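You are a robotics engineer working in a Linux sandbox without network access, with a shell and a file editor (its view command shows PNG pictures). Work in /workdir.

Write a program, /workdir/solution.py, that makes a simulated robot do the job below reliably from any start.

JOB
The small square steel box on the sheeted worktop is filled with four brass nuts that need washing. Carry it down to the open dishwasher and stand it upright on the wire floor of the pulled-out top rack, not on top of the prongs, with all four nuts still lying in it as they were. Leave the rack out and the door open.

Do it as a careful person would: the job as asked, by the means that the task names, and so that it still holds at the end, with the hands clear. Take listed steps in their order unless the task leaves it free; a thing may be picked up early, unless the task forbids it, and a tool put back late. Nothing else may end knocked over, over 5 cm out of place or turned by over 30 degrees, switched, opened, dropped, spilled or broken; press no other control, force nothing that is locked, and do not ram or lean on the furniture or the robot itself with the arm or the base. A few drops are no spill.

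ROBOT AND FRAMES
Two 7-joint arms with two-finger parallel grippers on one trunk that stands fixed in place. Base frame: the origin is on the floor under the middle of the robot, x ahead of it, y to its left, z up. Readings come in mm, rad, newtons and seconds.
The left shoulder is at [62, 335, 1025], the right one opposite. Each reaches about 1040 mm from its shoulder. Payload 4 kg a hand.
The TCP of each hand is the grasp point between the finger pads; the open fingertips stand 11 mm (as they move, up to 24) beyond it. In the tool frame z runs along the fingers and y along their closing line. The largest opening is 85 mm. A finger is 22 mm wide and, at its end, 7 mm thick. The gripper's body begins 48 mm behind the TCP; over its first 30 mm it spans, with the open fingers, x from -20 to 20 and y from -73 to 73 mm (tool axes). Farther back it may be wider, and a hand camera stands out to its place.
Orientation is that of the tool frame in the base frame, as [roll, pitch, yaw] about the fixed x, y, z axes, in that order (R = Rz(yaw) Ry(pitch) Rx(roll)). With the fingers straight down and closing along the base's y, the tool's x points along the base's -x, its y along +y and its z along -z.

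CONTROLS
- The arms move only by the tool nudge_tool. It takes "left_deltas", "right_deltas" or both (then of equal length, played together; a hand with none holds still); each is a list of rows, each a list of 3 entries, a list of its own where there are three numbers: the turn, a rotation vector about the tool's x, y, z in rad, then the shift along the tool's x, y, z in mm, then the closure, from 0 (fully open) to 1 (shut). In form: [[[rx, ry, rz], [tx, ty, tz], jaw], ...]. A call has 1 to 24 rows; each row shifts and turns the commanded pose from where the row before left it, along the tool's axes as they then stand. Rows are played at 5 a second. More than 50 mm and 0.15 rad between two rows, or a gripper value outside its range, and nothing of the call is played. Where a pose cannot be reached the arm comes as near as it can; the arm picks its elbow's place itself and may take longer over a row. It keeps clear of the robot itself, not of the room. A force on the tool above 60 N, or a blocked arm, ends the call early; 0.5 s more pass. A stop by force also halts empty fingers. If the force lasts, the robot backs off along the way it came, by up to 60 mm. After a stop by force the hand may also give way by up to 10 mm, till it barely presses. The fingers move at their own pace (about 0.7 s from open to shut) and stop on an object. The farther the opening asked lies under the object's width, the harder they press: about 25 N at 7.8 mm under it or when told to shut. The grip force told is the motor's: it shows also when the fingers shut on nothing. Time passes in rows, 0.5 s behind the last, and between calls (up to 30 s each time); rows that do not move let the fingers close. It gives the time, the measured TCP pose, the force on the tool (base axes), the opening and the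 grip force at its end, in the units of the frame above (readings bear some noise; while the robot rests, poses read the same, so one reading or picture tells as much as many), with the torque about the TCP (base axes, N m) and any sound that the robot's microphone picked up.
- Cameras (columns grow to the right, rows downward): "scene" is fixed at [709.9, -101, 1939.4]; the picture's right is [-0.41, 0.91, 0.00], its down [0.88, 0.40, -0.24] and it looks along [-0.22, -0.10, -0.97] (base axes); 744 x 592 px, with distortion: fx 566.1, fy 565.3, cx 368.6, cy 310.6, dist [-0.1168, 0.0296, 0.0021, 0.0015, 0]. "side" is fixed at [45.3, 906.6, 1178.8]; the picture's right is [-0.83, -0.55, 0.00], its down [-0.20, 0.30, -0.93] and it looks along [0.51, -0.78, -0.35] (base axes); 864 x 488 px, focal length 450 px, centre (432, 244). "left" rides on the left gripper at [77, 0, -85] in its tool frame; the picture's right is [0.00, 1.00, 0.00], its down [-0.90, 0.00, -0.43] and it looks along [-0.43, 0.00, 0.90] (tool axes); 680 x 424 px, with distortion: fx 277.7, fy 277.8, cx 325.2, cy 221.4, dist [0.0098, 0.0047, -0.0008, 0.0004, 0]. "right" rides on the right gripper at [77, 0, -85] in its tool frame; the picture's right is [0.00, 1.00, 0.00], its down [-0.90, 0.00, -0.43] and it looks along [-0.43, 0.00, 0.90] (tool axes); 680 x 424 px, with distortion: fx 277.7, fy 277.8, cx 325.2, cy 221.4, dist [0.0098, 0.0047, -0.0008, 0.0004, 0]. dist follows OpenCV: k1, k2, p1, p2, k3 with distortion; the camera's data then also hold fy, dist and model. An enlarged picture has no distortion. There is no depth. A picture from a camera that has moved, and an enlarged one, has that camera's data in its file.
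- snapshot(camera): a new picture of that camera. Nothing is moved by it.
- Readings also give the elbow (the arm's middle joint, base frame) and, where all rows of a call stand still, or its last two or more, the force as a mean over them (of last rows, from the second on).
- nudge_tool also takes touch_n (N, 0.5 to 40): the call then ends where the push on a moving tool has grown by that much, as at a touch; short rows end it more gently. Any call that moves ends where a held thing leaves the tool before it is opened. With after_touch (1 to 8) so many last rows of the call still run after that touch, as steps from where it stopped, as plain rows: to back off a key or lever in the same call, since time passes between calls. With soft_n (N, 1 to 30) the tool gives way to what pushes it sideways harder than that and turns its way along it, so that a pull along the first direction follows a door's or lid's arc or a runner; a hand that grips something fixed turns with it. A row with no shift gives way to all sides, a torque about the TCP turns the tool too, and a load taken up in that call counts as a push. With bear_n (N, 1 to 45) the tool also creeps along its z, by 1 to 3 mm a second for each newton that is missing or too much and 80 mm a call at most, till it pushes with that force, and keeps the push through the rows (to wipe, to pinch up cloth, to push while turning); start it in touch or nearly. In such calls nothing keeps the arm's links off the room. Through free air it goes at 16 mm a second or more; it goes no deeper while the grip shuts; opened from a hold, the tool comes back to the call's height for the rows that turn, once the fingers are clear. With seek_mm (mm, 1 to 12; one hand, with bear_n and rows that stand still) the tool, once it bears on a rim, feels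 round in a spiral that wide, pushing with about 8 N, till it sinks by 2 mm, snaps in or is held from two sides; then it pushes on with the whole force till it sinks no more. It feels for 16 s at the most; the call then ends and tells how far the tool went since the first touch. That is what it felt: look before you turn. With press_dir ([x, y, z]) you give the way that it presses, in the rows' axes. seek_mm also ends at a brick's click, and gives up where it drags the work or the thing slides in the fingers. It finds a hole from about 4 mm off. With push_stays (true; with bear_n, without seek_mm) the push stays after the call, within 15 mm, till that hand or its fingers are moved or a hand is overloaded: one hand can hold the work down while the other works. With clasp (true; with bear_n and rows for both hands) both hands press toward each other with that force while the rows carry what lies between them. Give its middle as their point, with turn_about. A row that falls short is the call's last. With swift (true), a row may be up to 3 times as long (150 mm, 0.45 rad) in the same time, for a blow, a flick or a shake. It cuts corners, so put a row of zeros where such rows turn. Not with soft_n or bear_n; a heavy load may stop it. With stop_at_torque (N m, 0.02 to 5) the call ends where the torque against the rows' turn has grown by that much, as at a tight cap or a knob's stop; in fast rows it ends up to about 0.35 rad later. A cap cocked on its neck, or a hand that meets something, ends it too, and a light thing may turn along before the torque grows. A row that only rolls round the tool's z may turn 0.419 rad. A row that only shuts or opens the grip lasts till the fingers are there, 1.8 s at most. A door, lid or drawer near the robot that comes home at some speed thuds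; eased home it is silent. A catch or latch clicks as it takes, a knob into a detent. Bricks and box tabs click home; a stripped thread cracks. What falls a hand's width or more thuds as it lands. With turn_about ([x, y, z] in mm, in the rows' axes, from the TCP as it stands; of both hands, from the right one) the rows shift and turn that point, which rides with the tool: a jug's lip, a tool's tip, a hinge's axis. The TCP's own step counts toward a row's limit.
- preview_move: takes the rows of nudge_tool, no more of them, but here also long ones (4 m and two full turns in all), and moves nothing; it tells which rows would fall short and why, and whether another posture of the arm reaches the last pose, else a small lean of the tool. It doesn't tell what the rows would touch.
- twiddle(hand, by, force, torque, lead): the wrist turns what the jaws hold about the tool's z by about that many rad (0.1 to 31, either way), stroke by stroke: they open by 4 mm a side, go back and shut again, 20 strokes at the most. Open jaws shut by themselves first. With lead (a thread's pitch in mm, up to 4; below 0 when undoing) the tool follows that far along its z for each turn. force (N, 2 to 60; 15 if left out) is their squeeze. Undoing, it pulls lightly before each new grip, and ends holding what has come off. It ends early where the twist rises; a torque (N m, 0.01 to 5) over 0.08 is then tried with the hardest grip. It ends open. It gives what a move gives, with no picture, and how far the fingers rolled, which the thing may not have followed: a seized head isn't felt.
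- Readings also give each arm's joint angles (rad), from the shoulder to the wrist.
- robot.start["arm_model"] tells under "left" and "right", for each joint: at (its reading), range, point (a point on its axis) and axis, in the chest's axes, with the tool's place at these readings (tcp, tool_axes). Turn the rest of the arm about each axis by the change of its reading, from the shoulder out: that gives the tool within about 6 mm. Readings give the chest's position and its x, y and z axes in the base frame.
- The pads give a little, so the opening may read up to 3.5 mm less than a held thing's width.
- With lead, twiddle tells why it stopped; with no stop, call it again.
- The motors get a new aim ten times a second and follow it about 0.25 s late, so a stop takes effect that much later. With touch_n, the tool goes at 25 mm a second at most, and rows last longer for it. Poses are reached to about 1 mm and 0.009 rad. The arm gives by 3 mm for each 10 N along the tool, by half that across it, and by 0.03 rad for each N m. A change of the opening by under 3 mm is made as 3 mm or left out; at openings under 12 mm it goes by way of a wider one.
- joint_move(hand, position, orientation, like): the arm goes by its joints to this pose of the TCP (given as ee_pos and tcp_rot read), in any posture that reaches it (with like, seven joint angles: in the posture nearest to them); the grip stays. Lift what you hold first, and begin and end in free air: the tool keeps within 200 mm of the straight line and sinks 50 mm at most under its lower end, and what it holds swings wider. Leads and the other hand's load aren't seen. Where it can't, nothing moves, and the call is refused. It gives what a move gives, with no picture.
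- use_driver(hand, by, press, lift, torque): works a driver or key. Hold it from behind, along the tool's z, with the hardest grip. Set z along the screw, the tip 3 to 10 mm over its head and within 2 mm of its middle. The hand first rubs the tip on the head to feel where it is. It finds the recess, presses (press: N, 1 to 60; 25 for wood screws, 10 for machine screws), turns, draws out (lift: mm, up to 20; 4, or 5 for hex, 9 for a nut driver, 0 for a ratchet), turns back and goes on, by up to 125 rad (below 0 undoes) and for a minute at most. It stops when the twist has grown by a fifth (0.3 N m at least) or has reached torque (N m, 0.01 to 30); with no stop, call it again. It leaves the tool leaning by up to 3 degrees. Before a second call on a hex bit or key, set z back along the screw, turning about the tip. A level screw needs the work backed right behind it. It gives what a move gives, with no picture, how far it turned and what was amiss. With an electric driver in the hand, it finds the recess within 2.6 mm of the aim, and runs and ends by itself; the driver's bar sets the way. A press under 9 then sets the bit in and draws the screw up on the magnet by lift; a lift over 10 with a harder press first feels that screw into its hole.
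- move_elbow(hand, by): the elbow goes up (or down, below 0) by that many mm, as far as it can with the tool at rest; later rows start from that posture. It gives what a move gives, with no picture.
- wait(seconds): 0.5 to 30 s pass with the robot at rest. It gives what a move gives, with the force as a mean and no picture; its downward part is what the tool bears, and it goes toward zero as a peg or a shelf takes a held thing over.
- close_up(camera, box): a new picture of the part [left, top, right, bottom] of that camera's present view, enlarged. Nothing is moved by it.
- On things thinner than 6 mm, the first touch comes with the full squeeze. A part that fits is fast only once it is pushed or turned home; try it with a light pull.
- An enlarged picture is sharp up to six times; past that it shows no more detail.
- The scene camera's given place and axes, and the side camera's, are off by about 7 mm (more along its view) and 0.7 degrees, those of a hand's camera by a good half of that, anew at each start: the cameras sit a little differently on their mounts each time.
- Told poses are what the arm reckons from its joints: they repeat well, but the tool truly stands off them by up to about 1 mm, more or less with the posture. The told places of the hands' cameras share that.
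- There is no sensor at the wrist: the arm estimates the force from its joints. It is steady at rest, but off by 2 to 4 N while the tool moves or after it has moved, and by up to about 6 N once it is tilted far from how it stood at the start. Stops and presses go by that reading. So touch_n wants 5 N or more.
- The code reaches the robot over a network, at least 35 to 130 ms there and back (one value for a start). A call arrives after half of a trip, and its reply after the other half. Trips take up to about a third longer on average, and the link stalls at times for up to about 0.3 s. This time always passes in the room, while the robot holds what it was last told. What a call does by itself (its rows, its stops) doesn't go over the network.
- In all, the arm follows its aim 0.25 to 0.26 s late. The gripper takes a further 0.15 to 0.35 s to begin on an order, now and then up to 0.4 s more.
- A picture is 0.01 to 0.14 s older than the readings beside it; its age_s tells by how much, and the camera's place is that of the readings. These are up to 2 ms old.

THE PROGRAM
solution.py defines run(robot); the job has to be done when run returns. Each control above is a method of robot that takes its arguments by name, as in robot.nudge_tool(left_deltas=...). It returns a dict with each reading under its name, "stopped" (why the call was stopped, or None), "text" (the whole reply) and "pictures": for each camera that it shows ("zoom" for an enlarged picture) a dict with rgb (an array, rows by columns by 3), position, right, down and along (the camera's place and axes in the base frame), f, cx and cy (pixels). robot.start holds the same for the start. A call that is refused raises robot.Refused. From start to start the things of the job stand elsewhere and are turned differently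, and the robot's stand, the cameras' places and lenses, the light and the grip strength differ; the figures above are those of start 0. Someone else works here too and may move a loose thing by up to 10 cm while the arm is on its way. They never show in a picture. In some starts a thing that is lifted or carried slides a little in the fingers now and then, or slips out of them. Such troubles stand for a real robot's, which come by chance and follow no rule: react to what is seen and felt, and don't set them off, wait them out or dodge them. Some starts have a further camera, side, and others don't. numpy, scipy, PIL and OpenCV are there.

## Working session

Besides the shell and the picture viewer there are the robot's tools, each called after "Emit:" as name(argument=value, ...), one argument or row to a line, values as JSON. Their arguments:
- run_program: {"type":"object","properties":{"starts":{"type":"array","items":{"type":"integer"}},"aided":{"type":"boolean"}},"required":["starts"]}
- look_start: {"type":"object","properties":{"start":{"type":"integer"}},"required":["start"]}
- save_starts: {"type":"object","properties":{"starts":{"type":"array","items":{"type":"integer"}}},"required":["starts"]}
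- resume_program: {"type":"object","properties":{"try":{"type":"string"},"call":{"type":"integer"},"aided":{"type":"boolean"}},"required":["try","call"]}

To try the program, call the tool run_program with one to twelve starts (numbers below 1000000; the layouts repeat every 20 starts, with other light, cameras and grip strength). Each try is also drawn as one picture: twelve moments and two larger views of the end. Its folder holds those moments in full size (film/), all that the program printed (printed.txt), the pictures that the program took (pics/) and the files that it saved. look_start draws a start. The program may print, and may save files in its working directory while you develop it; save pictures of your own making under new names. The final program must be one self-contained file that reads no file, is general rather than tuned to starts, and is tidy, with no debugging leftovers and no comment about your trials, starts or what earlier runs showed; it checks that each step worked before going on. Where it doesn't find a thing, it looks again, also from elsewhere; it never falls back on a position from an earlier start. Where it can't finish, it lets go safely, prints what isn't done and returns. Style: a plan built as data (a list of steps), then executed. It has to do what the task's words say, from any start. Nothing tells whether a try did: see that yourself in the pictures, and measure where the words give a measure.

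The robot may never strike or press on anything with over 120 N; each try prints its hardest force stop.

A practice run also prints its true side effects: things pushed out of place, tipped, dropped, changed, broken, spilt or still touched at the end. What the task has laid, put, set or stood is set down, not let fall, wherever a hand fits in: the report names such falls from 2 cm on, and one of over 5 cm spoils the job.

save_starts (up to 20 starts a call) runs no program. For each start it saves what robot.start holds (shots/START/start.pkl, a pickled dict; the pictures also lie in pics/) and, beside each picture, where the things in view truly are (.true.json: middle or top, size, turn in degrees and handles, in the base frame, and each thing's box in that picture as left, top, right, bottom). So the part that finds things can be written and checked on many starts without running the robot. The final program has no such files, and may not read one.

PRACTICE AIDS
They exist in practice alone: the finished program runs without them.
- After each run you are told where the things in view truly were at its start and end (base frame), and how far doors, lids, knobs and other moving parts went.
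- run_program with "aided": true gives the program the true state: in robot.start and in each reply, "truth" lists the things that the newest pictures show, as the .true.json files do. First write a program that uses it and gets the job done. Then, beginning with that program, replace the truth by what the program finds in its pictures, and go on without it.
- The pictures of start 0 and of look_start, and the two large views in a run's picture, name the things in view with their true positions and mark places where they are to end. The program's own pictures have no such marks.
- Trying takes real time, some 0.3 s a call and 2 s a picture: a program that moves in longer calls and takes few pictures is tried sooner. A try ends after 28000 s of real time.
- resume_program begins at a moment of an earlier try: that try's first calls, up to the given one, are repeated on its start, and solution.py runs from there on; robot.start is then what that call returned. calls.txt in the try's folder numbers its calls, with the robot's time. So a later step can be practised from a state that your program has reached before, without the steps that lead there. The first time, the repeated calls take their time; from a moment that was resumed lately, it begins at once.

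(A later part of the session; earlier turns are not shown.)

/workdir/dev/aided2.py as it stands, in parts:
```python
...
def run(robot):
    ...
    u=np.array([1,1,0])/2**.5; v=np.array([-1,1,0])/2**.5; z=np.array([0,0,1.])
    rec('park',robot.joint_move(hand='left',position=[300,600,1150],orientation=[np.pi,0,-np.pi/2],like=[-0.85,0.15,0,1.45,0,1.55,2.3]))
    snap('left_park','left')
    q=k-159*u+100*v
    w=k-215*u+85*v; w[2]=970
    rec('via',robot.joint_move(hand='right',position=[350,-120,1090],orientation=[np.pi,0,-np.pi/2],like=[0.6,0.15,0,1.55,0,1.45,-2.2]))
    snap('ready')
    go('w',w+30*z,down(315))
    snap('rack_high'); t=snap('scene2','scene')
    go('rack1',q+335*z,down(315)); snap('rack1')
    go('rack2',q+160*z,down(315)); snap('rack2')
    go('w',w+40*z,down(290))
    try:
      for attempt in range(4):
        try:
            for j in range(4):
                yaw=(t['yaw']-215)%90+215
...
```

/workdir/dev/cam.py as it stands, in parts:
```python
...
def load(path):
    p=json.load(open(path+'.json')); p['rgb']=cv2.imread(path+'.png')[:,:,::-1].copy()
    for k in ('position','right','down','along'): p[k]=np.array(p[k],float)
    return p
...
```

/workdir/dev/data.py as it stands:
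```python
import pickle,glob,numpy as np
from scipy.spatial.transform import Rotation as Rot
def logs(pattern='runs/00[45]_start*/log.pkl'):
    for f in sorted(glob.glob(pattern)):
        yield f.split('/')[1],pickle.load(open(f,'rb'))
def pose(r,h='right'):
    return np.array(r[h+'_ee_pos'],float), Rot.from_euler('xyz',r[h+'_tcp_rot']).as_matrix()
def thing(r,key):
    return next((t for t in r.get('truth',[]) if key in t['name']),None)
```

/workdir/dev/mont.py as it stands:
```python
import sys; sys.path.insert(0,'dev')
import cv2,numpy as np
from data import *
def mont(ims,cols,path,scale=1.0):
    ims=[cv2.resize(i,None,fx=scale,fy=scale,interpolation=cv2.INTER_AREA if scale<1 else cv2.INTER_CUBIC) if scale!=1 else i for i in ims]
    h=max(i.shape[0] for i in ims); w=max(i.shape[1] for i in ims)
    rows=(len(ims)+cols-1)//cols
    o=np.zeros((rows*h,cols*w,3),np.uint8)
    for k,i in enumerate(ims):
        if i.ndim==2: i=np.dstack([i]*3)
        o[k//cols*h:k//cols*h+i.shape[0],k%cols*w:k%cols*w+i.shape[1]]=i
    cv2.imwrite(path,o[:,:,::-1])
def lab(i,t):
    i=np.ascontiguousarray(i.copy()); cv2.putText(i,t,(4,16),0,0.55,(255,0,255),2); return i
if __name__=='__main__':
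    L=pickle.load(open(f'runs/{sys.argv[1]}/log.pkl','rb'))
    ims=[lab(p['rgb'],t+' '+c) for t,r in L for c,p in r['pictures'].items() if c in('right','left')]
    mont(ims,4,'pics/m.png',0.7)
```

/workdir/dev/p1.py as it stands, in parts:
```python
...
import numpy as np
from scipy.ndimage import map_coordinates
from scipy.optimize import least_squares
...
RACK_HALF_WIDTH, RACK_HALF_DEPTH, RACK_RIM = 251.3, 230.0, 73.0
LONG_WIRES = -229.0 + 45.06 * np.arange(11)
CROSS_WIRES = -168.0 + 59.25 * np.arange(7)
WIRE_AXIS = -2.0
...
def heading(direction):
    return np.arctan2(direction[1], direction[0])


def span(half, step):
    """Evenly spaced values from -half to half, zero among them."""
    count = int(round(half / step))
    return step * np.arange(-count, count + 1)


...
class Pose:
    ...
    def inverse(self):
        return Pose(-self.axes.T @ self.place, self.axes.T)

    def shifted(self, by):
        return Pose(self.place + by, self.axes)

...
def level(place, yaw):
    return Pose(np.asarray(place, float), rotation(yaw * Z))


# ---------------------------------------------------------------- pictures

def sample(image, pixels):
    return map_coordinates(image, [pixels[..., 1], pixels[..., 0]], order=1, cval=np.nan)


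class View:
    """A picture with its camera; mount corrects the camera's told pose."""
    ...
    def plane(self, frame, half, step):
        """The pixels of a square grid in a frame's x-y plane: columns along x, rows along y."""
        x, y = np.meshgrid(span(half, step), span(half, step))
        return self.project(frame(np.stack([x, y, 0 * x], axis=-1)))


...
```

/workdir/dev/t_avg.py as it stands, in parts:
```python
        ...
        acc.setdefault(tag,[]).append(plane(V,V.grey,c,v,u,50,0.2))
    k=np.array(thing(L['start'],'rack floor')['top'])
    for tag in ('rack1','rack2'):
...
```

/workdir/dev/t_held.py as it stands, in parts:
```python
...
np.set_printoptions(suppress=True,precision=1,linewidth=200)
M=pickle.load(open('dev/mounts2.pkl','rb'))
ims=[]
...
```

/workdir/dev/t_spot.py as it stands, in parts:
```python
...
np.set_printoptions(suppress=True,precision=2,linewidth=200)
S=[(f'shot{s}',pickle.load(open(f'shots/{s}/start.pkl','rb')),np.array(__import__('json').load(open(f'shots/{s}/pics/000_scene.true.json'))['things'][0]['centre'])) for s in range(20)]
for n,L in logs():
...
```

View /workdir/pics/m.png

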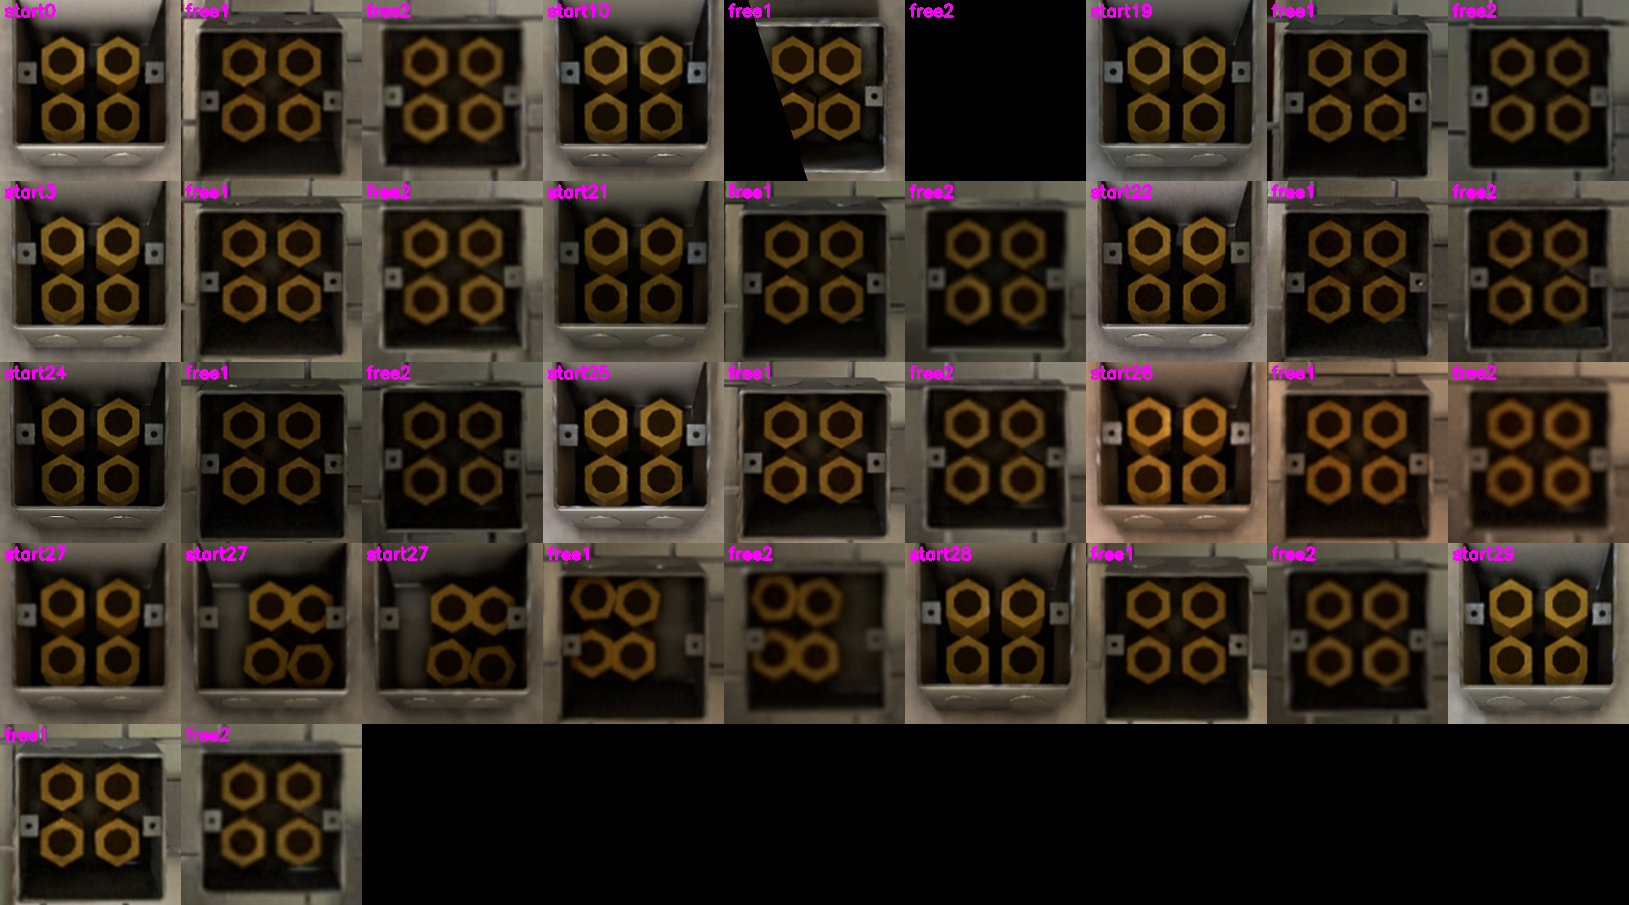

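```bash
cd /workdir && cat >> dev/p1.py <<'E'


def wire_evidence(image, gap):
    """How much a thin line shows down each column, lighter or darker than both its sides."""
    image = convolve1d(image, np.ones(5) / 5, axis=0)
    left, right = (image - np.roll(image, side, axis=1) for side in (gap, -gap))
    ridge = np.clip(np.nan_to_num(np.maximum(np.minimum(left, right), -np.maximum(left, right))), 0, 0.2) / 0.2
    ridge = cv2.GaussianBlur(ridge.astype(np.float32), (0, 0), 0.8)
    return ridge - cv2.blur(ridge, (7 * gap, 1))


def wire_pattern(offsets, half_length, step):
    """A square picture of wires that run down its columns."""
    grid = span(RACK_HALF_WIDTH + 2 * step, step)
    across = sum(np.clip(1 - np.abs(grid - offset) / step, 0, 1) for offset in offsets)
    return np.outer(np.abs(grid) < half_length, across).astype(np.float32) * step


def fit_rack(view, guess, reach, turns, step):
    """The rack's pose within reach and turns of guess, and the length of wire (mm) seen there."""
    sides, ends = [-RACK_HALF_WIDTH, RACK_HALF_WIDTH], [-RACK_HALF_DEPTH, RACK_HALF_DEPTH]
    layers = [(WIRE_AXIS, [*LONG_WIRES, *sides], [*CROSS_WIRES, *ends], 1), (RACK_RIM, sides, ends, 3)]
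    layers = [(height, weight * wire_pattern(long, RACK_HALF_DEPTH - 25, step),
               weight * wire_pattern(cross, RACK_HALF_WIDTH - 25, step)) for height, long, cross, weight in layers]
    shade = np.log(view.grey + 12)
    shifts = span(reach, step)
    half = shifts[-1] + span(RACK_HALF_WIDTH + 2 * step, step)[-1]
    gap = int(round(6.5 / step))
    best = (None, -np.inf)
    for turn in turns:
        frame = guess * level(0 * Z, turn)
        scores = 0
        for height, long, cross in layers:
            image = sample(shade, view.plane(frame.shifted(height * Z), half, step))
            scores += cv2.matchTemplate(wire_evidence(image, gap), long, cv2.TM_CCORR)
            scores += cv2.matchTemplate(wire_evidence(image.T.copy(), gap), cross, cv2.TM_CCORR).T
        row, column = np.unravel_index(scores.argmax(), scores.shape)
        if scores.max() > best[1]:
            best = (frame * level([shifts[column], shifts[row], 0], 0), scores.max())
            fit_rack.scores = scores
    return best
E
sed -i 's/from scipy.ndimage import map_coordinates/from scipy.ndimage import convolve1d, map_coordinates/' dev/p1.py
cat > dev/t_rack.py <<'E'
import sys,time,json; sys.path.insert(0,'dev')
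from p1 import *; from data import *
from scipy.ndimage import maximum_filter
np.set_printoptions(suppress=True,precision=1,linewidth=200)
def second():
    s=fit_rack.scores; pk=np.sort(s[(s==maximum_filter(s,7))])[::-1]; return pk[1]/pk[0] if len(pk)>1 else 0
def show(n,c,p,k,*a):
    t0=time.time(); q,sc=fit_rack(View(p),*a); T=level(k,np.radians(45)); e=(T.inverse()*q)
    print(f'{n} {c} err',e.place[:2],f'yaw {np.degrees(heading(e.axes[:,0])):.1f} score {sc:.0f} second {second():.2f} t {time.time()-t0:.1f}')
if __name__=='__main__':
  for s in range(int(sys.argv[1]),int(sys.argv[2])):
    r=pickle.load(open(f'shots/{s}/start.pkl','rb'))
    k=next(np.array(t['top']) for c in ('left','scene') for t in json.load(open(f'shots/{s}/pics/000_{c}.true.json'))['things'] if 'rack floor' in t['name'])
    for c in ('left','right','scene','side'):
        if c in r['pictures']: show(s,c,r['pictures'][c],k,level([560,200,485],0.5),300,np.radians(span(90,2)),3.25)
E
(OMP_NUM_THREADS=1 python dev/t_rack.py 0 4 > /tmp/a.txt & OMP_NUM_THREADS=1 python dev/t_rack.py 4 8 > /tmp/b.txt; wait); cat /tmp/a.txt /tmp/b.txt
```

```text
0 left err [-2.2 -3.1] yaw -0.4 score 2936 second 0.70 t 4.1
0 right err [ 4.3 -3.1] yaw -0.4 score 598 second 0.99 t 3.7
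0 scene err [-0.6  1.8] yaw 1.6 score 1583 second 0.84 t 3.8
0 side err [-5.4  3.5] yaw -0.4 score 3022 second 0.87 t 3.1
1 left err [ 1.4 -3.8] yaw -0.4 score 2480 second 0.85 t 4.4
1 right err [  24.  -285.3] yaw -12.4 score 612 second 0.98 t 4.1
1 scene err [ 8.  18.9] yaw -0.4 score 1398 second 0.80 t 4.5
1 side err [ 1.4 -0.6] yaw -0.4 score 3147 second 0.85 t 3.6
2 left err [-7.9 -2.7] yaw -0.4 score 2149 second 0.78 t 4.0
2 right err [-11.2  -9.2] yaw -0.4 score 2413 second 0.82 t 4.0
2 scene err [ 1.8 -2.8] yaw -0.4 score 1692 second 0.84 t 3.3
2 side err [-11.2  -6. ] yaw -0.4 score 3121 second 0.85 t 3.4
3 left err [-6.6 -4.8] yaw -0.4 score 2270 second 0.78 t 3.8
3 right err [-265.3 -127.5] yaw -92.4 score 703 second 0.92 t 3.7
3 scene err [-9.8  1.7] yaw -0.4 score 1285 second 0.80 t 3.2
3 side err [-3.3  8.2] yaw -0.4 score 2311 second 0.77 t 3.1
4 left err [-8.3  2.7] yaw -0.4 score 2491 second 0.71 t 5.0
4 right err [-1.9 -0.6] yaw -0.4 score 795 second 0.98 t 4.1
4 scene err [  7.8 -10.4] yaw -0.4 score 1703 second 0.86 t 4.6
4 side err [11.3 -8.4] yaw 1.6 score 1592 second 0.84 t 3.4
5 left err [ 1.4 -0.6] yaw -0.4 score 2463 second 0.79 t 3.9
5 right err [-11.6  -0.5] yaw -0.4 score 2400 second 0.90 t 3.9
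5 scene err [-1.8  9.2] yaw -0.4 score 2179 second 0.83 t 3.4
5 side err [  1.3 -13.6] yaw -0.4 score 2363 second 0.80 t 3.3
6 left err [-0.8 -8.6] yaw -0.4 score 2518 second 0.81 t 3.8
6 right err [-7.2  1.2] yaw -0.4 score 2581 second 0.80 t 4.0
6 scene err [ 10.1 176.6] yaw -0.4 score 1657 second 0.95 t 3.0
6 side err [-127.5   -1.3] yaw -0.4 score 1715 second 1.00 t 3.2
7 left err [-0.1 -8.1] yaw -0.4 score 2158 second 0.73 t 4.4
7 right err [-340.5 -137.4] yaw -2.4 score 642 second 0.92 t 4.5
7 scene err [32.4 -1.8] yaw -0.4 score 1300 second 0.87 t 3.8
7 side err [ 3.3 24.4] yaw -0.4 score 2502 second 0.84 t 3.1
```

```bash
cd /workdir && cat > dev/t_rack2.py <<'E'
from t_rack import *
M=pickle.load(open('dev/mounts2.pkl','rb'))
rng=np.random.default_rng(0)
for n,L in logs():
    k=np.array(thing(L[0][1],'rack floor')['top'])
    for t,r in L:
        if 'right' in r['pictures'] and t in('rack_high','rack1','rack2','held2','held3','ready'):
            g=level(k+np.r_[rng.uniform(-45,45,2),0],np.radians(45+rng.uniform(-2,2)))
            t0=time.time(); q,sc=fit_rack(View(r['pictures']['right'],M[n]),g,130,np.radians(span(4,1)),2.0); T=level(k,np.radians(45)); e=(T.inverse()*q)
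            cell=np.array([-161.5,98.5,0])
            print(f'{n} {t:10s} err',(e(cell)-cell)[:2],f'yaw {np.degrees(heading(e.axes[:,0])):.1f} score {sc:.0f} second {second():.2f} t {time.time()-t0:.1f}')
E
(OMP_NUM_THREADS=1 python dev/t_rack.py 8 20 > /tmp/a.txt & OMP_NUM_THREADS=1 PYTHONPATH=dev python dev/t_rack2.py > /tmp/b.txt; wait); cat /tmp/a.txt /tmp/b.txt
```

```text
8 left err [-7.6  3. ] yaw -0.4 score 2344 second 0.90 t 4.0
8 right err [-1.1 -0.3] yaw -0.4 score 2535 second 0.75 t 3.8
8 scene err [ -1.2 -10. ] yaw -0.4 score 2503 second 0.82 t 4.0
8 side err [ 2.1 -3.5] yaw -0.4 score 2458 second 0.85 t 3.0
9 left err [-42.3   1.9] yaw -0.4 score 2191 second 0.94 t 3.6
9 right err [-221.1   -3.5] yaw -0.4 score 761 second 0.91 t 3.5
9 scene err [ 6.6 27.6] yaw -0.4 score 1593 second 0.89 t 3.0
9 side err [-123.3  -14.7] yaw 1.6 score 1957 second 0.90 t 3.1
10 left err [-0.1 -1.7] yaw -0.4 score 2843 second 0.82 t 3.0
10 right err [-3.4 -1.7] yaw -0.4 score 2332 second 0.81 t 3.0
10 scene err [ 3.3 17.8] yaw -0.4 score 1920 second 0.80 t 3.5
10 side err [-6.6 -1.7] yaw -0.4 score 1844 second 0.93 t 3.3
11 left err [-10.8   6.3] yaw -0.4 score 3007 second 0.78 t 3.6
11 right err [-7.6 -0.2] yaw -0.4 score 2788 second 0.88 t 3.7
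11 scene err [21.7 15.8] yaw -0.4 score 1288 second 0.94 t 3.7
11 side err [-10.9  -0.2] yaw -0.4 score 2314 second 0.94 t 3.6
12 left err [ 4.6 -7.1] yaw -0.4 score 2010 second 0.79 t 3.5
12 right err [-223.3  -67.5] yaw -0.4 score 740 second 0.97 t 3.5
12 scene err [-27.2 100.3] yaw -0.4 score 1364 second 1.00 t 3.4
12 side err [-5.1 -7. ] yaw -0.4 score 1987 second 0.87 t 2.9
13 left err [-7.6 -3.5] yaw -0.4 score 1951 second 0.88 t 3.7
13 right err [ -7.7 -13.2] yaw -0.4 score 2287 second 0.74 t 3.5
13 scene err [-17.3  16.1] yaw -0.4 score 1816 second 0.85 t 3.0
13 side err [-4.4 -3.5] yaw -0.4 score 1761 second 0.90 t 2.9
14 left err [1.8 0.5] yaw -0.4 score 2088 second 0.81 t 5.8
14 right err [-7.9 -6. ] yaw -0.4 score 2829 second 0.88 t 4.2
14 scene err [ 5.1 -2.8] yaw -0.4 score 2314 second 0.88 t 4.1
14 side err [  1.7 -15.8] yaw -0.4 score 2456 second 0.84 t 3.2
15 left err [ 1.4 -0.6] yaw -0.4 score 2475 second 0.80 t 4.8
15 right err [-245.4   36.7] yaw -90.4 score 624 second 0.97 t 4.1
15 scene err [-11.6  -7. ] yaw -0.4 score 1417 second 0.84 t 3.3
15 side err [ 79.3 -20.6] yaw -0.4 score 1677 second 0.97 t 3.8
16 left err [-3.4 -1.7] yaw -0.4 score 2766 second 0.85 t 5.4
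16 right err [-9.9 -8.2] yaw -0.4 score 2461 second 0.86 t 7.1
16 scene err [-9.8  4.8] yaw -0.4 score 1722 second 0.85 t 4.3
16 side err [-5.3  1.3] yaw 1.6 score 1809 second 0.89 t 3.5
17 left err [-15.2  -6.2] yaw -0.4 score 2468 second 0.76 t 5.8
17 right err [-252.9  -76.3] yaw -90.4 score 854 second 0.94 t 5.5
17 scene err [17.4  9.8] yaw -0.4 score 1657 second 0.97 t 5.0
17 side err [-2.2  0.2] yaw -0.4 score 1832 second 0.89 t 4.5
18 left err [-3.3  1.7] yaw -0.4 score 3089 second 0.82 t 5.7
18 right err [ -11.8 -265.9] yaw -12.4 score 608 second 0.99 t 5.8
18 scene err [-6.6 -8.1] yaw -0.4 score 1596 second 0.90 t 4.8
18 side err [-13.1 -11.3] yaw -0.4 score 2076 second 0.91 t 4.5
19 left err [6.2 7. ] yaw -0.4 score 2534 second 0.84 t 4.1
19 right err [-244.1    5.3] yaw -0.4 score 758 second 0.98 t 5.9
19 scene err [-16.6   7.2] yaw -0.4 score 1680 second 0.92 t 6.2
19 side err [ 6.3 20. ] yaw -0.4 score 1774 second 0.91 t 4.0Traceback (most recent call last):
  File "/workdir/dev/t_rack2.py", line 1, in <module>
    from t_rack import *
  File "/workdir/dev/t_rack.py", line 2, in <module>
    from p1 import *; from data import *
    ^^^^^^^^^^^^^^^^
  File "/workdir/dev/p1.py", line 4, in <module>
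    import cv2
ModuleNotFoundError: No module named 'cv2'
```

```bash
cd /workdir && OMP_NUM_THREADS=1 python dev/t_rack2.py
```

```text
004_start0 rack_high  err [1.7 0.2] yaw 0.2 score 3871 second 0.83 t 0.8
004_start0 rack1      err [-0.5  1.6] yaw -0.3 score 3470 second 0.86 t 0.8
004_start0 rack2      err [-0.9 -0.7] yaw 0.2 score 2568 second 0.88 t 0.7
004_start0 held2      err [-0.2  0.4] yaw 0.0 score 3791 second 0.88 t 0.8
004_start0 held3      err [-0.7  1.8] yaw -0.1 score 1517 second 0.87 t 0.7
004_start10 rack_high  err [-1.7 -2.7] yaw 0.2 score 4164 second 0.81 t 0.8
004_start10 rack1      err [ 0.2 -2.5] yaw 0.1 score 3617 second 0.84 t 0.9
004_start10 rack2      err [-1.7 -2.8] yaw 0.6 score 2686 second 0.89 t 0.8
004_start10 held2      err [-2.  -0.7] yaw -0.0 score 1115 second 0.85 t 1.0
004_start10 held3      err [-46.8   1. ] yaw -0.4 score 856 second 0.98 t 0.9
004_start19 rack_high  err [ 1.8 -0.6] yaw 0.5 score 3896 second 0.82 t 0.9
004_start19 rack1      err [ 1.2 -1.2] yaw 0.2 score 3745 second 0.82 t 1.0
004_start19 rack2      err [0.2 0.5] yaw -0.3 score 2766 second 0.86 t 1.0
004_start19 held2      err [1.1 0.8] yaw 0.3 score 4017 second 0.85 t 1.0
004_start19 held3      err [0.5 0.1] yaw 0.6 score 1539 second 0.98 t 1.0
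004_start3 rack_high  err [ 2.7 -0.7] yaw -0.5 score 3569 second 0.86 t 0.8
004_start3 rack1      err [ 0.6 -2.8] yaw 0.1 score 3602 second 0.87 t 0.8
004_start3 rack2      err [ 1.1 -2.1] yaw 0.2 score 2688 second 0.86 t 0.9
004_start3 held2      err [ 1.7 -1.4] yaw -0.2 score 3704 second 0.87 t 0.8
004_start3 held3      err [1.6 2.2] yaw -0.8 score 1338 second 0.95 t 0.8
005_start21 ready      err [-2. -2.] yaw 0.4 score 2699 second 0.81 t 0.7
005_start21 rack_high  err [-1.1  0.9] yaw -0.3 score 3963 second 0.90 t 0.7
005_start21 rack1      err [-1.4 -0.1] yaw 0.5 score 3681 second 0.79 t 0.7
005_start21 rack2      err [-0.5  2.1] yaw -0.3 score 2517 second 0.86 t 0.7
005_start21 held2      err [-0.9  0.7] yaw -0.0 score 4003 second 0.89 t 0.7
005_start21 held3      err [-1.1  0.5] yaw -0.0 score 1388 second 0.97 t 0.7
005_start22 ready      err [-4.  -3.2] yaw 0.0 score 3072 second 0.81 t 0.8
005_start22 rack_high  err [-0.5 -4.4] yaw 0.1 score 4059 second 0.85 t 0.8
005_start22 rack1      err [-0.3 -1.2] yaw -0.2 score 3522 second 0.84 t 0.8
005_start22 rack2      err [-0.8 -1.8] yaw -0.1 score 2443 second 0.85 t 0.7
005_start22 held2      err [-1.1 -3.6] yaw 0.1 score 3699 second 0.96 t 0.8
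005_start22 held3      err [-1.8 58.1] yaw -0.2 score 1193 second 0.99 t 0.8
005_start24 ready      err [-2.7 -5.2] yaw 0.6 score 2993 second 0.81 t 0.7
005_start24 rack_high  err [-0.6 -3.6] yaw -0.1 score 4310 second 0.82 t 0.7
005_start24 rack1      err [ 0.1 -2.5] yaw 0.1 score 3627 second 0.84 t 0.7
005_start24 rack2      err [-0.7 -1.3] yaw -0.3 score 2357 second 0.86 t 0.7
005_start24 held2      err [-0.9 -5.2] yaw 0.5 score 3634 second 0.92 t 0.7
005_start24 held3      err [-0.1 -2.2] yaw 0.1 score 1252 second 0.94 t 0.7
005_start25 ready      err [-0.2 -0.7] yaw -0.3 score 2968 second 0.79 t 0.7
005_start25 rack_high  err [-0.1 -1.4] yaw 0.3 score 4278 second 0.83 t 0.7
005_start25 rack1      err [-0.1 -0.2] yaw -0.1 score 3743 second 0.79 t 0.7
005_start25 rack2      err [-1.3  0.8] yaw -0.0 score 2370 second 0.89 t 0.7
005_start25 held2      err [0.5 1.3] yaw -0.5 score 3523 second 0.87 t 0.7
005_start25 held3      err [-0.3 -1.6] yaw 0.2 score 1388 second 0.97 t 0.7
005_start26 ready      err [-0.7 -6.4] yaw 0.2 score 2617 second 0.89 t 0.7
005_start26 rack_high  err [ 2.1 -7.7] yaw 0.5 score 3423 second 0.85 t 0.7
005_start26 rack1      err [ 0.4 -6.2] yaw 0.2 score 3390 second 0.84 t 0.7
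005_start26 rack2      err [ 0.7 -2.4] yaw -0.4 score 2304 second 0.83 t 0.7
005_start26 held2      err [ 2.  -4.5] yaw 0.2 score 3493 second 0.91 t 0.7
005_start26 held3      err [0.6 0.2] yaw -0.7 score 1302 second 0.94 t 0.7
005_start27 ready      err [ 5.8 -0. ] yaw 0.3 score 1697 second 0.88 t 0.7
005_start27 rack_high  err [1.7 2.4] yaw -0.2 score 3841 second 0.89 t 0.7
005_start27 rack1      err [1.3 0.7] yaw 0.5 score 3329 second 0.84 t 0.7
005_start27 rack2      err [0.8 3.1] yaw -0.3 score 2177 second 0.88 t 0.7
005_start27 held2      err [1.5 0.7] yaw 0.1 score 3920 second 0.87 t 0.7
005_start27 held3      err [ -0.5 118.5] yaw 0.5 score 1253 second 0.98 t 0.7
005_start28 ready      err [ 0.2 -2.8] yaw 0.4 score 2877 second 0.76 t 0.7
005_start28 rack_high  err [ 0.4 -0.4] yaw -0.3 score 4229 second 0.81 t 0.7
005_start28 rack1      err [ 0.9 -2.7] yaw 0.7 score 3707 second 0.84 t 0.7
005_start28 rack2      err [ 0.3 -0.1] yaw -0.0 score 2508 second 0.86 t 0.7
005_start28 held2      err [-0.5 -2.7] yaw 0.6 score 4088 second 0.85 t 0.7
005_start28 held3      err [ 1.  -0.1] yaw -0.3 score 1447 second 0.93 t 0.7
005_start29 ready      err [1.2 2. ] yaw 0.2 score 2718 second 0.76 t 0.8
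005_start29 rack_high  err [-0.7  1.3] yaw 0.1 score 4259 second 0.86 t 0.7
005_start29 rack1      err [-0.5  0.5] yaw -0.1 score 3607 second 0.78 t 0.7
005_start29 rack2      err [ 0.9 -0.2] yaw 0.1 score 2477 second 0.89 t 0.7
005_start29 held2      err [-0.4  0.3] yaw 0.3 score 4065 second 0.91 t 0.7
005_start29 held3      err [ 0.2 -1.2] yaw 0.8 score 1351 second 0.96 t 0.7
```

```bash
cd /workdir && cat runs/005_start27/printed.txt; echo; cat runs/005_start27/calls.txt | cut -c1-220; python - <<'E'
import pickle,numpy as np
np.set_printoptions(suppress=True,precision=3,linewidth=200)
for s in range(0,20,3):
    r=pickle.load(open(f'shots/{s}/start.pkl','rb'))
    print(s,r['chest position'],r['chest axes'][0],r['left_ee_pos'],r['right_ee_pos'],list(r['pictures']))
print(r.keys())
m=r['arm_model']['right']
print(m)
E
```

```text
closed 37.7 69.8 28.7; held1 38.9 [ 0. -0.  5.] 0; carry t 41.5 stopped in row 7 (right hand): the held thing left the tool; the comma [572.8, -80.7, 969.3] 0.0
LOST {'name': 'steel back box', 'centre': [625.0, -136.0, 932.0], 'size': [70.0, 70.0, 35.0], 'yaw': -15.0, 'tilt': 3, 'foot_top_z': [912.0, 952.0]}
closed 49.6 69.8 28.8; lift t 51.2 stopped in row 3 (right hand): the held thing left the tool; the comma [624.9, -136.2, 973.2] 59.0
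LOST {'name': 'steel back box', 'centre': [629.0, -136.0, 932.0], 'size': [70.0, 70.0, 35.0], 'yaw': -15.0, 'tilt': 4, 'foot_top_z': [912.0, 952.0]}
closed 59.9 70.6 28.7; held1 61.1 [-1. -1.  4.] 4; held2 64.6 [-2.  0.  4.] 4; held3 67.8 [-1.  1.  4.] 3; held4 69.6 [-1.  1.  3.] 3; touch t 72.3 stopped in row 10 (right hand): the force on the tool changed by as mu [442.7, 229.8, 507.6] 69.8
held5 72.3 [-1.  1.  4.] 2; 
1 3.0 s joint_move
2 3.1 s snapshot
3 17.9 s joint_move
4 18.0 s snapshot
5 20.9 s nudge_tool
6 21.0 s snapshot
7 21.2 s snapshot
8 23.4 s nudge_tool
9 23.6 s snapshot
10 25.4 s nudge_tool
11 25.6 s snapshot
12 28.8 s nudge_tool
13 32.5 s nudge_tool
14 32.7 s snapshot
15 33.7 s nudge_tool
16 33.9 s snapshot
17 35.5 s nudge_tool
18 35.7 s snapshot
19 37.7 s nudge_tool
20 38.9 s nudge_tool
21 39.1 s snapshot
22 41.5 s nudge_tool
23 41.6 s snapshot
24 42.9 s nudge_tool
25 43.1 s snapshot
26 44.4 s nudge_tool
27 44.6 s snapshot
28 45.6 s nudge_tool
29 45.8 s snapshot
30 47.5 s nudge_tool
31 47.6 s snapshot
32 49.6 s nudge_tool
33 51.2 s nudge_tool
34 51.4 s snapshot
35 53.1 s nudge_tool
36 53.3 s snapshot
37 54.4 s nudge_tool
38 54.5 s snapshot
39 55.6 s nudge_tool
40 55.7 s snapshot
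41 57.6 s nudge_tool
42 57.7 s snapshot
43 59.9 s nudge_tool
44 61.1 s nudge_tool
45 61.3 s snapshot
46 64.6 s nudge_tool
47 64.7 s snapshot
48 67.8 s nudge_tool
49 67.9 s snapshot
50 69.6 s nudge_tool
51 69.8 s snapshot
52 72.3 s nudge_tool
53 72.5 s snapshot
54 74.0 s nudge_tool
55 74.1 s snapshot
56 76.0 s nudge_tool
57 76.1 s snapshot
58 78.0 s nudge_tool
59 78.1 s snapshot
0 [0.0, -0.1, 1024.9] [1.0, 0.0004, 0.0] [341.2, 158.5, 1198.5] [294.8, -586.1, 1103.3] ['scene', 'right', 'left', 'side']
3 [-0.1, 0.1, 1024.6] [1.0, 0.0004, 0.0] [350.8, 135.7, 1195.0] [323.2, -558.9, 1103.2] ['scene', 'right', 'left', 'side']
6 [0.1, -0.0, 1024.9] [1.0, 0.0, 0.0] [365.3, 90.5, 1142.7] [345.3, -148.5, 1197.7] ['scene', 'right', 'left', 'side']
9 [0.1, -0.0, 1024.9] [1.0, 0.0, 0.0] [402.2, 221.9, 1127.3] [327.8, -556.3, 1165.6] ['scene', 'right', 'left', 'side']
12 [-0.1, 0.2, 1024.8] [1.0, 0.0, 0.0] [414.8, 198.4, 1163.3] [317.9, -566.2, 1181.4] ['scene', 'right', 'left', 'side']
15 [-0.1, 0.2, 1024.8] [1.0, 0.0004, 0.0] [353.6, 125.3, 1169.7] [307.6, -573.0, 1144.6] ['scene', 'right', 'left', 'side']
18 [-0.2, -0.1, 1024.8] [1.0, 0.0004, 0.0] [333.5, 174.7, 1177.8] [330.3, -552.3, 1170.6] ['scene', 'right', 'left', 'side']
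dict_keys(['stopped', 'text', 'time_s', 'left_ee_pos', 'left_tcp_rot', 'left_contact_force', 'left_moment', 'left_opening', 'left_gripper_force', 'left_joint angles', 'left_elbow', 'right_ee_pos', 'right_tcp_rot', 'right_contact_force', 'right_moment', 'right_opening', 'right_gripper_force', 'right_joint angles', 'right_elbow', 'chest position', 'chest axes', 'pictures', 'arm_model'])
{'at': [-0.04136, 0.0918, 0.74421, 1.38422, -0.06248, 1.69, -2.36527], 'range': [[-3.05433, 3.05433], [-2.19911, 2.19911], [-3.05433, 3.05433], [0.03491, 2.53073], [-3.05433, 3.05433], [-2.04204, 2.04204], [-3.05433, 3.05433]], 'point': [[60.0, -330.0, -128.4], [59.8, -335.4, 0.0], [78.8, -342.5, 209.5], [102.5, -338.8, 418.6], [254.7, -479.3, 442.9], [329.9, -552.9, 455.4], [329.9, -552.7, 288.0]], 'axis': [[0.0, 0.0, 1.0], [0.0414, 0.9991, 0.0], [-0.0915, 0.0038, -0.9958], [0.7045, 0.707, -0.062], [-0.7086, 0.6956, -0.1185], [0.7006, 0.7136, -0.0001], [0.0004, -0.0003, 1.0]], 'slides': [False, False, False, False, False, False, False], 'tcp': [329.9, -552.6, 145.9], 'tool_axes': [[-1.0, -0.0001, 0.0004], [-0.0001, 1.0, 0.0003], [-0.0004, 0.0003, -1.0]]}
```

```bash
cd /workdir && python - <<'E'
import sys; sys.path.insert(0,'dev')
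from mont import *
ims=[]
for n,tags in (('005_start27',None),('004_start10',None)):
    L=pickle.load(open(f'runs/{n}/log.pkl','rb'))
    for t,r in L:
        th=thing(r,'steel')
        if t.startswith(('held','lost','box3','lift','carry','close','rise')):
            print(n,t,r.get('time_s'),r.get('right_ee_pos'),r.get('right_opening'),r.get('right_contact_force'),(r['stopped'] or '')[:60],th and (th['centre'],th['yaw'],th['tilt']))
        if 'right' in r['pictures'] and t in('box3','held1','lost','lost2'): ims.append(lab(r['pictures']['right']['rgb'],n+t))
mont(ims,4,'pics/m.png',0.7)
print([t['name'] for t in L[0][1]['truth']])
E
```

```text
005_start27 box3 35.5 [635.9, -182.6, 932.4] 85.3 [-0.3, -1.8, 0.4]  ([636.0, -183.0, 929.0], -45.0, 0)
005_start27 close 37.7 [635.9, -182.4, 933.5] 69.8 [-0.5, -1.8, 0.1]  ([636.0, -183.0, 929.0], -45.0, 0)
005_start27 lift 38.9 [636.1, -183.6, 970.6] 69.8 [-0.1, -0.6, -1.0]  ([636.0, -184.0, 967.0], -45.0, 0)
005_start27 held1 38.9 [636.1, -183.6, 970.6] 69.8 [-0.1, -0.6, -1.0]  ([636.0, -184.0, 966.0], -45.0, 0)
005_start27 carry 41.5 [572.8, -80.7, 969.3] 0.0 [-2.1, -0.7, 1.3] stopped in row 7 (right hand): the held thing left the tool; ([625.0, -136.0, 932.0], -15.0, 3)
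005_start27 lost 41.5 [572.8, -80.7, 969.3] 0.0 [-2.1, -0.7, 1.3]  ([625.0, -136.0, 932.0], -15.0, 3)
005_start27 rise 42.9 [573.3, -80.4, 1039.2] 85.0 [0.7, -0.4, 0.1]  ([625.0, -136.0, 932.0], -15.0, 3)
005_start27 lost2 42.9 [573.3, -80.4, 1039.2] 85.0 [0.7, -0.4, 0.1]  ([625.0, -136.0, 932.0], -15.0, 3)
005_start27 box3 47.5 [625.0, -136.5, 935.4] 85.3 [-0.7, -0.4, 0.3]  ([625.0, -136.0, 932.0], -15.0, 3)
005_start27 close 49.6 [624.9, -136.4, 935.8] 69.8 [-0.6, -0.5, 0.8]  ([625.0, -136.0, 932.0], -15.0, 3)
005_start27 lift 51.2 [624.9, -136.2, 973.2] 59.0 [0.0, -0.5, 0.1] stopped in row 3 (right hand): the held thing left the tool; ([629.0, -136.0, 932.0], -15.0, 4)
005_start27 lost 51.2 [624.9, -136.2, 973.2] 59.0 [0.0, -0.5, 0.1]  ([629.0, -136.0, 932.0], -15.0, 4)
005_start27 rise 53.1 [624.5, -136.5, 1043.5] 85.3 [-0.1, 0.5, 0.4]  ([629.0, -136.0, 932.0], -15.0, 4)
005_start27 lost2 53.1 [624.5, -136.5, 1043.5] 85.3 [-0.1, 0.5, 0.4]  ([629.0, -136.0, 932.0], -15.0, 4)
005_start27 box3 57.6 [628.6, -136.7, 935.1] 85.3 [-0.7, 0.9, 1.4]  ([629.0, -136.0, 932.0], -15.0, 4)
005_start27 close 59.9 [629.0, -136.6, 935.6] 70.6 [-0.8, -0.6, 2.4]  ([629.0, -136.0, 932.0], -15.0, 4)
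005_start27 lift 61.1 [629.1, -136.1, 973.6] 70.6 [-1.0, -0.5, -1.1]  ([630.0, -135.0, 970.0], -15.0, 4)
005_start27 held1 61.1 [629.1, -136.1, 973.6] 70.6 [-1.0, -0.5, -1.1]  ([630.0, -135.0, 970.0], -15.0, 4)
005_start27 carry 64.6 [413.6, 179.9, 969.8] 70.6 [0.0, -0.6, -2.8]  ([413.0, 181.0, 966.0], 46.0, 4)
005_start27 held2 64.6 [413.6, 179.9, 969.8] 70.6 [0.0, -0.6, -2.8]  ([412.0, 181.0, 966.0], 46.0, 4)
005_start27 carry2 67.8 [441.6, 230.1, 605.0] 70.6 [0.3, -0.4, -0.6]  ([440.0, 230.0, 601.0], 46.0, 4)
005_start27 held3 67.8 [441.6, 230.1, 605.0] 70.6 [0.3, -0.4, -0.6]  ([440.0, 230.0, 601.0], 46.0, 3)
005_start27 held4 69.6 [442.5, 229.5, 516.3] 70.6 [0.4, -1.1, -0.7]  ([441.0, 229.0, 513.0], 45.0, 3)
005_start27 held5 72.3 [442.7, 229.8, 507.6] 69.8 [-0.7, 1.0, -1.2]  ([441.0, 230.0, 504.0], 45.0, 2)
004_start10 box3 35.0 [513.1, -200.3, 933.8] 85.3 [-0.4, -0.5, 1.4]  ([513.0, -201.0, 929.0], -45.0, 0)
004_start10 close 36.8 [513.3, -200.5, 934.5] 69.9 [-0.2, -0.8, 2.2]  ([513.0, -201.0, 929.0], -45.0, 0)
004_start10 close2 37.8 [513.3, -200.5, 934.5] 69.9 [0.0, -0.9, 2.2]  ([513.0, -201.0, 929.0], -45.0, 0)
004_start10 held0 37.8 [513.3, -200.5, 934.5] 69.9 [0.0, -0.9, 2.2]  ([513.0, -201.0, 929.0], -45.0, 0)
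004_start10 lift 39.8 [512.6, -201.8, 978.2] 69.9 [0.9, -0.2, -2.7]  ([512.0, -202.0, 973.0], -45.0, 0)
004_start10 held1 39.8 [512.6, -201.8, 978.2] 69.9 [0.9, -0.2, -2.7]  ([512.0, -203.0, 974.0], -45.0, 0)
004_start10 carry 42.0 [431.8, -77.1, 978.8] 5.7 [0.4, -2.1, 0.4] stopped in row 8 (right hand): the held thing left the tool; ([471.0, -137.0, 934.0], -27.0, 1)
004_start10 held2 42.0 [431.8, -77.1, 978.8] 5.7 [0.4, -2.1, 0.4]  ([471.0, -137.0, 934.0], -27.0, 1)
004_start10 carry2 44.0 [421.6, -37.7, 939.7] 0.0 [-0.3, -2.2, 3.9] stopped in row 7 (right hand): the force on the tool passed  ([471.0, -137.0, 934.0], -27.0, 1)
004_start10 held3 44.0 [421.6, -37.7, 939.7] 0.0 [-0.3, -2.2, 3.9]  ([471.0, -137.0, 934.0], -27.0, 1)
004_start10 held4 46.0 [420.6, -34.2, 938.9] 0.0 [-1.9, -2.1, 3.1]  ([471.0, -137.0, 934.0], -27.0, 1)
004_start10 held5 47.8 [420.6, -34.4, 939.1] 0.0 [-0.2, -1.7, 1.5]  ([471.0, -137.0, 934.0], -27.0, 1)
['steel back box', 'top dishwasher rack floor', 'brass cap nut', 'brass cap nut', 'brass cap nut', 'brass cap nut', 'paint tin handle', 'paint tin']
```

View /workdir/pics/m.png

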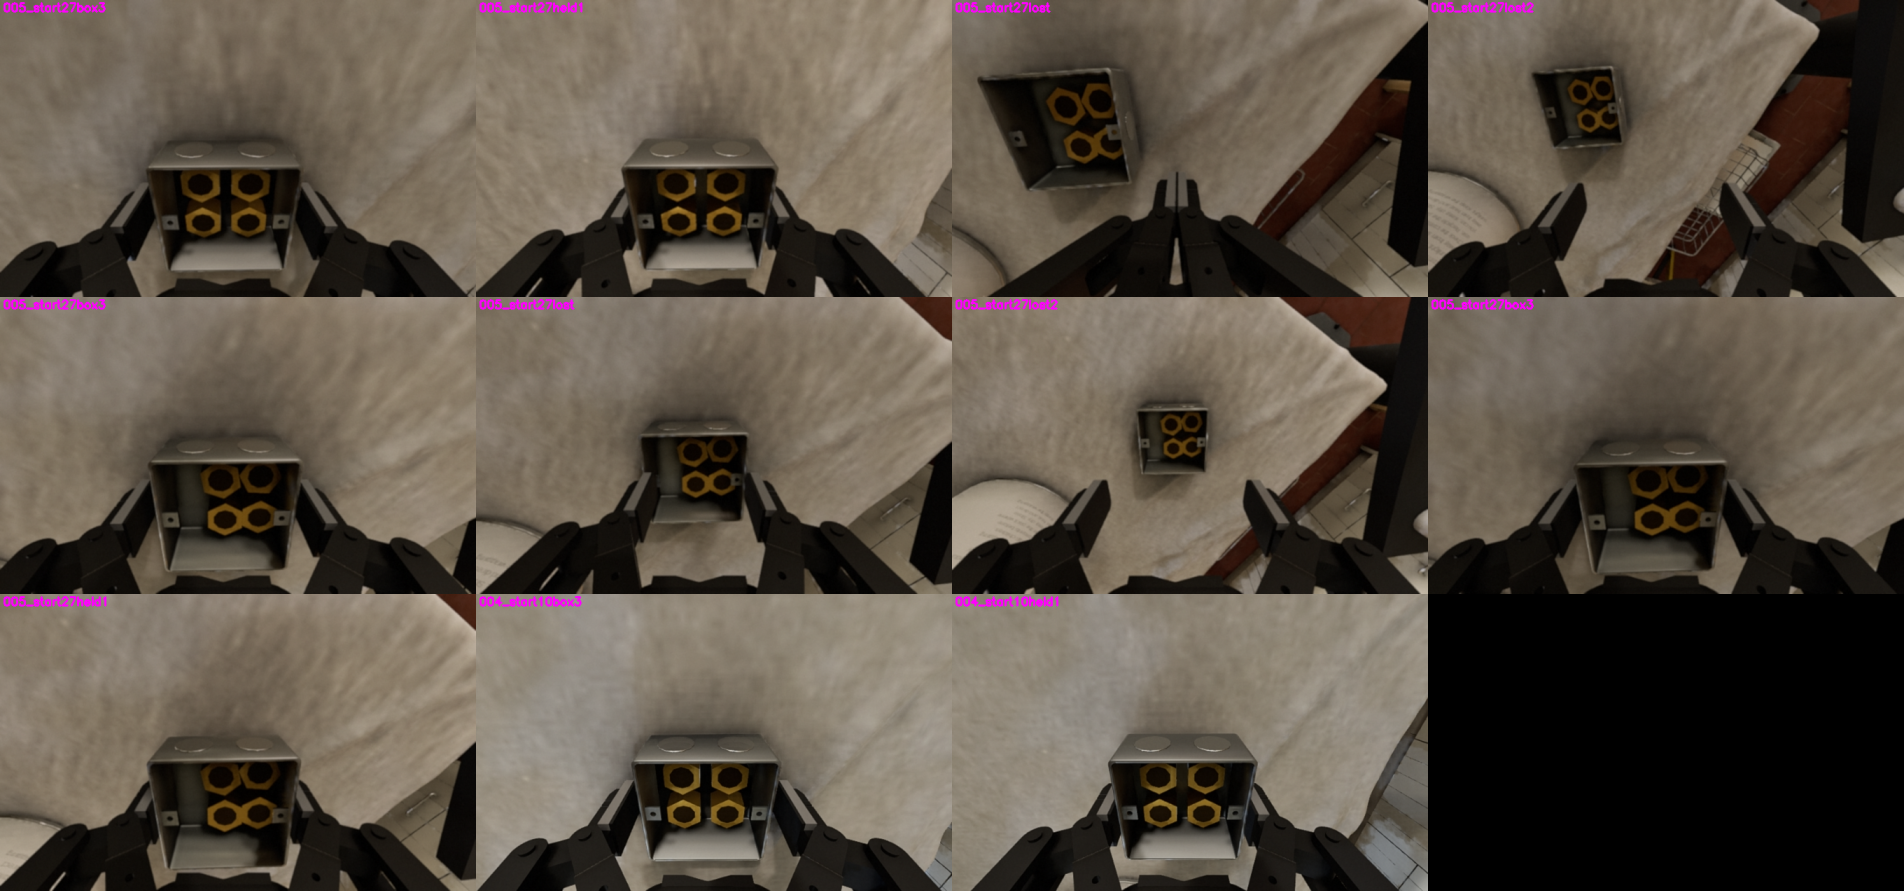

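```bash
cd /workdir && python - <<'E'
import sys; sys.path.insert(0,'dev')
from data import *
np.set_printoptions(suppress=True,precision=2,linewidth=200)
for n,L in list(logs('runs/005*/log.pkl'))[3:7]:
    print(n)
    for t,r in L:
        if 'right' in r['pictures'] and t in('ready','rack_high','box1','box3','held2','held5'):
            p,R=pose(r); w=p-309.5*R[:,2]
            print('  ',t.ljust(10),p,round(np.degrees(r['right_tcp_rot'][2])%360),np.array(r['right_joint angles']),round(np.linalg.norm(w-[60,-335,1025])),r['right_elbow'])
E
```

```text
005_start25
   ready      [ 349.5 -119.5 1089.6] 270 [ 0.53  0.12 -0.11  1.59  0.01  1.43 -2.21] 520 [104.0, -311.2, 1442.8]
   rack_high  [ 378.6  144.2 1000.3] 315 [ 0.88  0.68 -0.22  1.04  0.14  1.43 -1.85] 642 [233.0, -131.1, 1352.9]
   box1       [ 594.3 -211.9 1038.5] 225 [ 0.32  0.59  0.21  1.07 -0.12  1.5  -2.49] 637 [286.1, -261.9, 1373.0]
   box3       [ 595.  -211.7  932. ] 225 [ 0.33  0.66  0.21  1.3  -0.13  1.2  -2.47] 590 [304.9, -250.8, 1356.9]
   held2      [379.4 144.5 969.2] 315 [ 0.87  0.7  -0.22  1.11  0.15  1.35 -1.86] 630 [237.9, -127.9, 1348.0]
   held5      [408.3 194.8 511.5] 315 [ 0.93  1.51 -0.14  0.91  0.21  0.74 -1.88] 666 [317.1, 1.9, 1052.1]
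005_start26
   ready      [ 349.7 -120.3 1090.5] 270 [ 0.63  0.11  0.01  1.6   0.    1.43 -2.2 ] 520 [100.0, -307.0, 1443.0]
   rack_high  [377.9  74.3 998.7] 315 [ 0.77  0.54 -0.23  1.29  0.12  1.32 -1.77] 592 [218.2, -184.2, 1386.0]
   box1       [ 595.1 -283.5 1038.6] 225 [ 0.23  0.56  0.27  1.12 -0.14  1.47 -2.34] 627 [282.1, -284.9, 1379.7]
   box3       [ 594.1 -284.4  932.6] 225 [ 0.23  0.63  0.27  1.36 -0.17  1.18 -2.32] 578 [304.1, -276.9, 1364.0]
   held2      [380.   74.8 970.9] 315 [ 0.79  0.56 -0.17  1.35  0.09  1.24 -1.76] 580 [220.1, -176.2, 1382.1]
   held5      [408.4 124.9 510.9] 315 [ 0.87  1.41 -0.08  1.2   0.16  0.53 -1.8 ] 612 [332.1, -16.0, 1091.0]
005_start27
   ready      [ 350.1 -120.1 1090.3] 270 [ 0.57  0.11 -0.07  1.59  0.01  1.44 -2.2 ] 521 [103.0, -309.1, 1443.1]
   rack_high  [ 415.1  180.6 1000.9] 315 [ 0.89  0.83 -0.21  0.75  0.15  1.57 -1.82] 688 [260.0, -93.1, 1310.1]
   box1       [ 635.4 -183.2 1039.6] 225 [ 0.31  0.73  0.16  0.81 -0.11  1.61 -2.55] 678 [329.1, -250.1, 1338.0]
   box3       [ 635.9 -182.6  932.4] 225 [ 0.33  0.77  0.17  1.08 -0.12  1.31 -2.53] 635 [340.0, -242.2, 1326.0]
   box1       [ 625.  -137.1 1042.3] 255 [ 0.35  0.74  0.06  0.78 -0.04  1.62 -2.14] 682 [328.1, -238.8, 1336.0]
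   box3       [ 625.  -136.5  935.4] 255 [ 0.36  0.77  0.07  1.06 -0.04  1.31 -2.14] 638 [336.0, -231.2, 1326.0]
   box1       [ 629.2 -135.7 1041.3] 255 [ 0.36  0.75  0.09  0.76 -0.05  1.63 -2.14] 686 [330.9, -234.2, 1332.1]
   box3       [ 628.6 -136.7  935.1] 255 [ 0.36  0.78  0.09  1.04 -0.07  1.32 -2.11] 642 [339.9, -229.8, 1321.9]
   held2      [413.6 179.9 969.8] 315 [ 0.91  0.83 -0.15  0.85  0.11  1.47 -1.8 ] 674 [255.0, -90.0, 1311.0]
   held5      [442.7 229.8 507.6] 315 [ 0.95  1.65 -0.09  0.53  0.11  0.98 -1.8 ] 714 [308.8, 7.9, 993.8]
005_start28
   ready      [ 350.4 -120.2 1089.6] 270 [ 0.51  0.12 -0.14  1.59  0.02  1.43 -2.21] 520 [105.0, -311.1, 1442.9]
   rack_high  [ 343.9  110.2 1000.6] 315 [ 0.85  0.56 -0.25  1.25  0.13  1.34 -1.89] 600 [211.0, -165.9, 1381.2]
   box1       [ 571.8 -263.1 1040.2] 225 [ 0.29  0.51  0.28  1.22 -0.13  1.43 -2.39] 609 [258.0, -276.8, 1392.2]
   box3       [ 574.3 -261.3  932.2] 225 [ 0.27  0.59  0.24  1.42 -0.15  1.15 -2.36] 564 [289.8, -272.0, 1372.0]
   held2      [344.7 109.6 971.9] 315 [ 0.88  0.58 -0.2   1.32  0.11  1.26 -1.87] 587 [209.9, -158.0, 1378.1]
   held5      [373.4 160.5 506.2] 315 [ 0.96  1.44 -0.09  1.16  0.18  0.56 -1.91] 622 [303.9, 7.9, 1082.1]
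```

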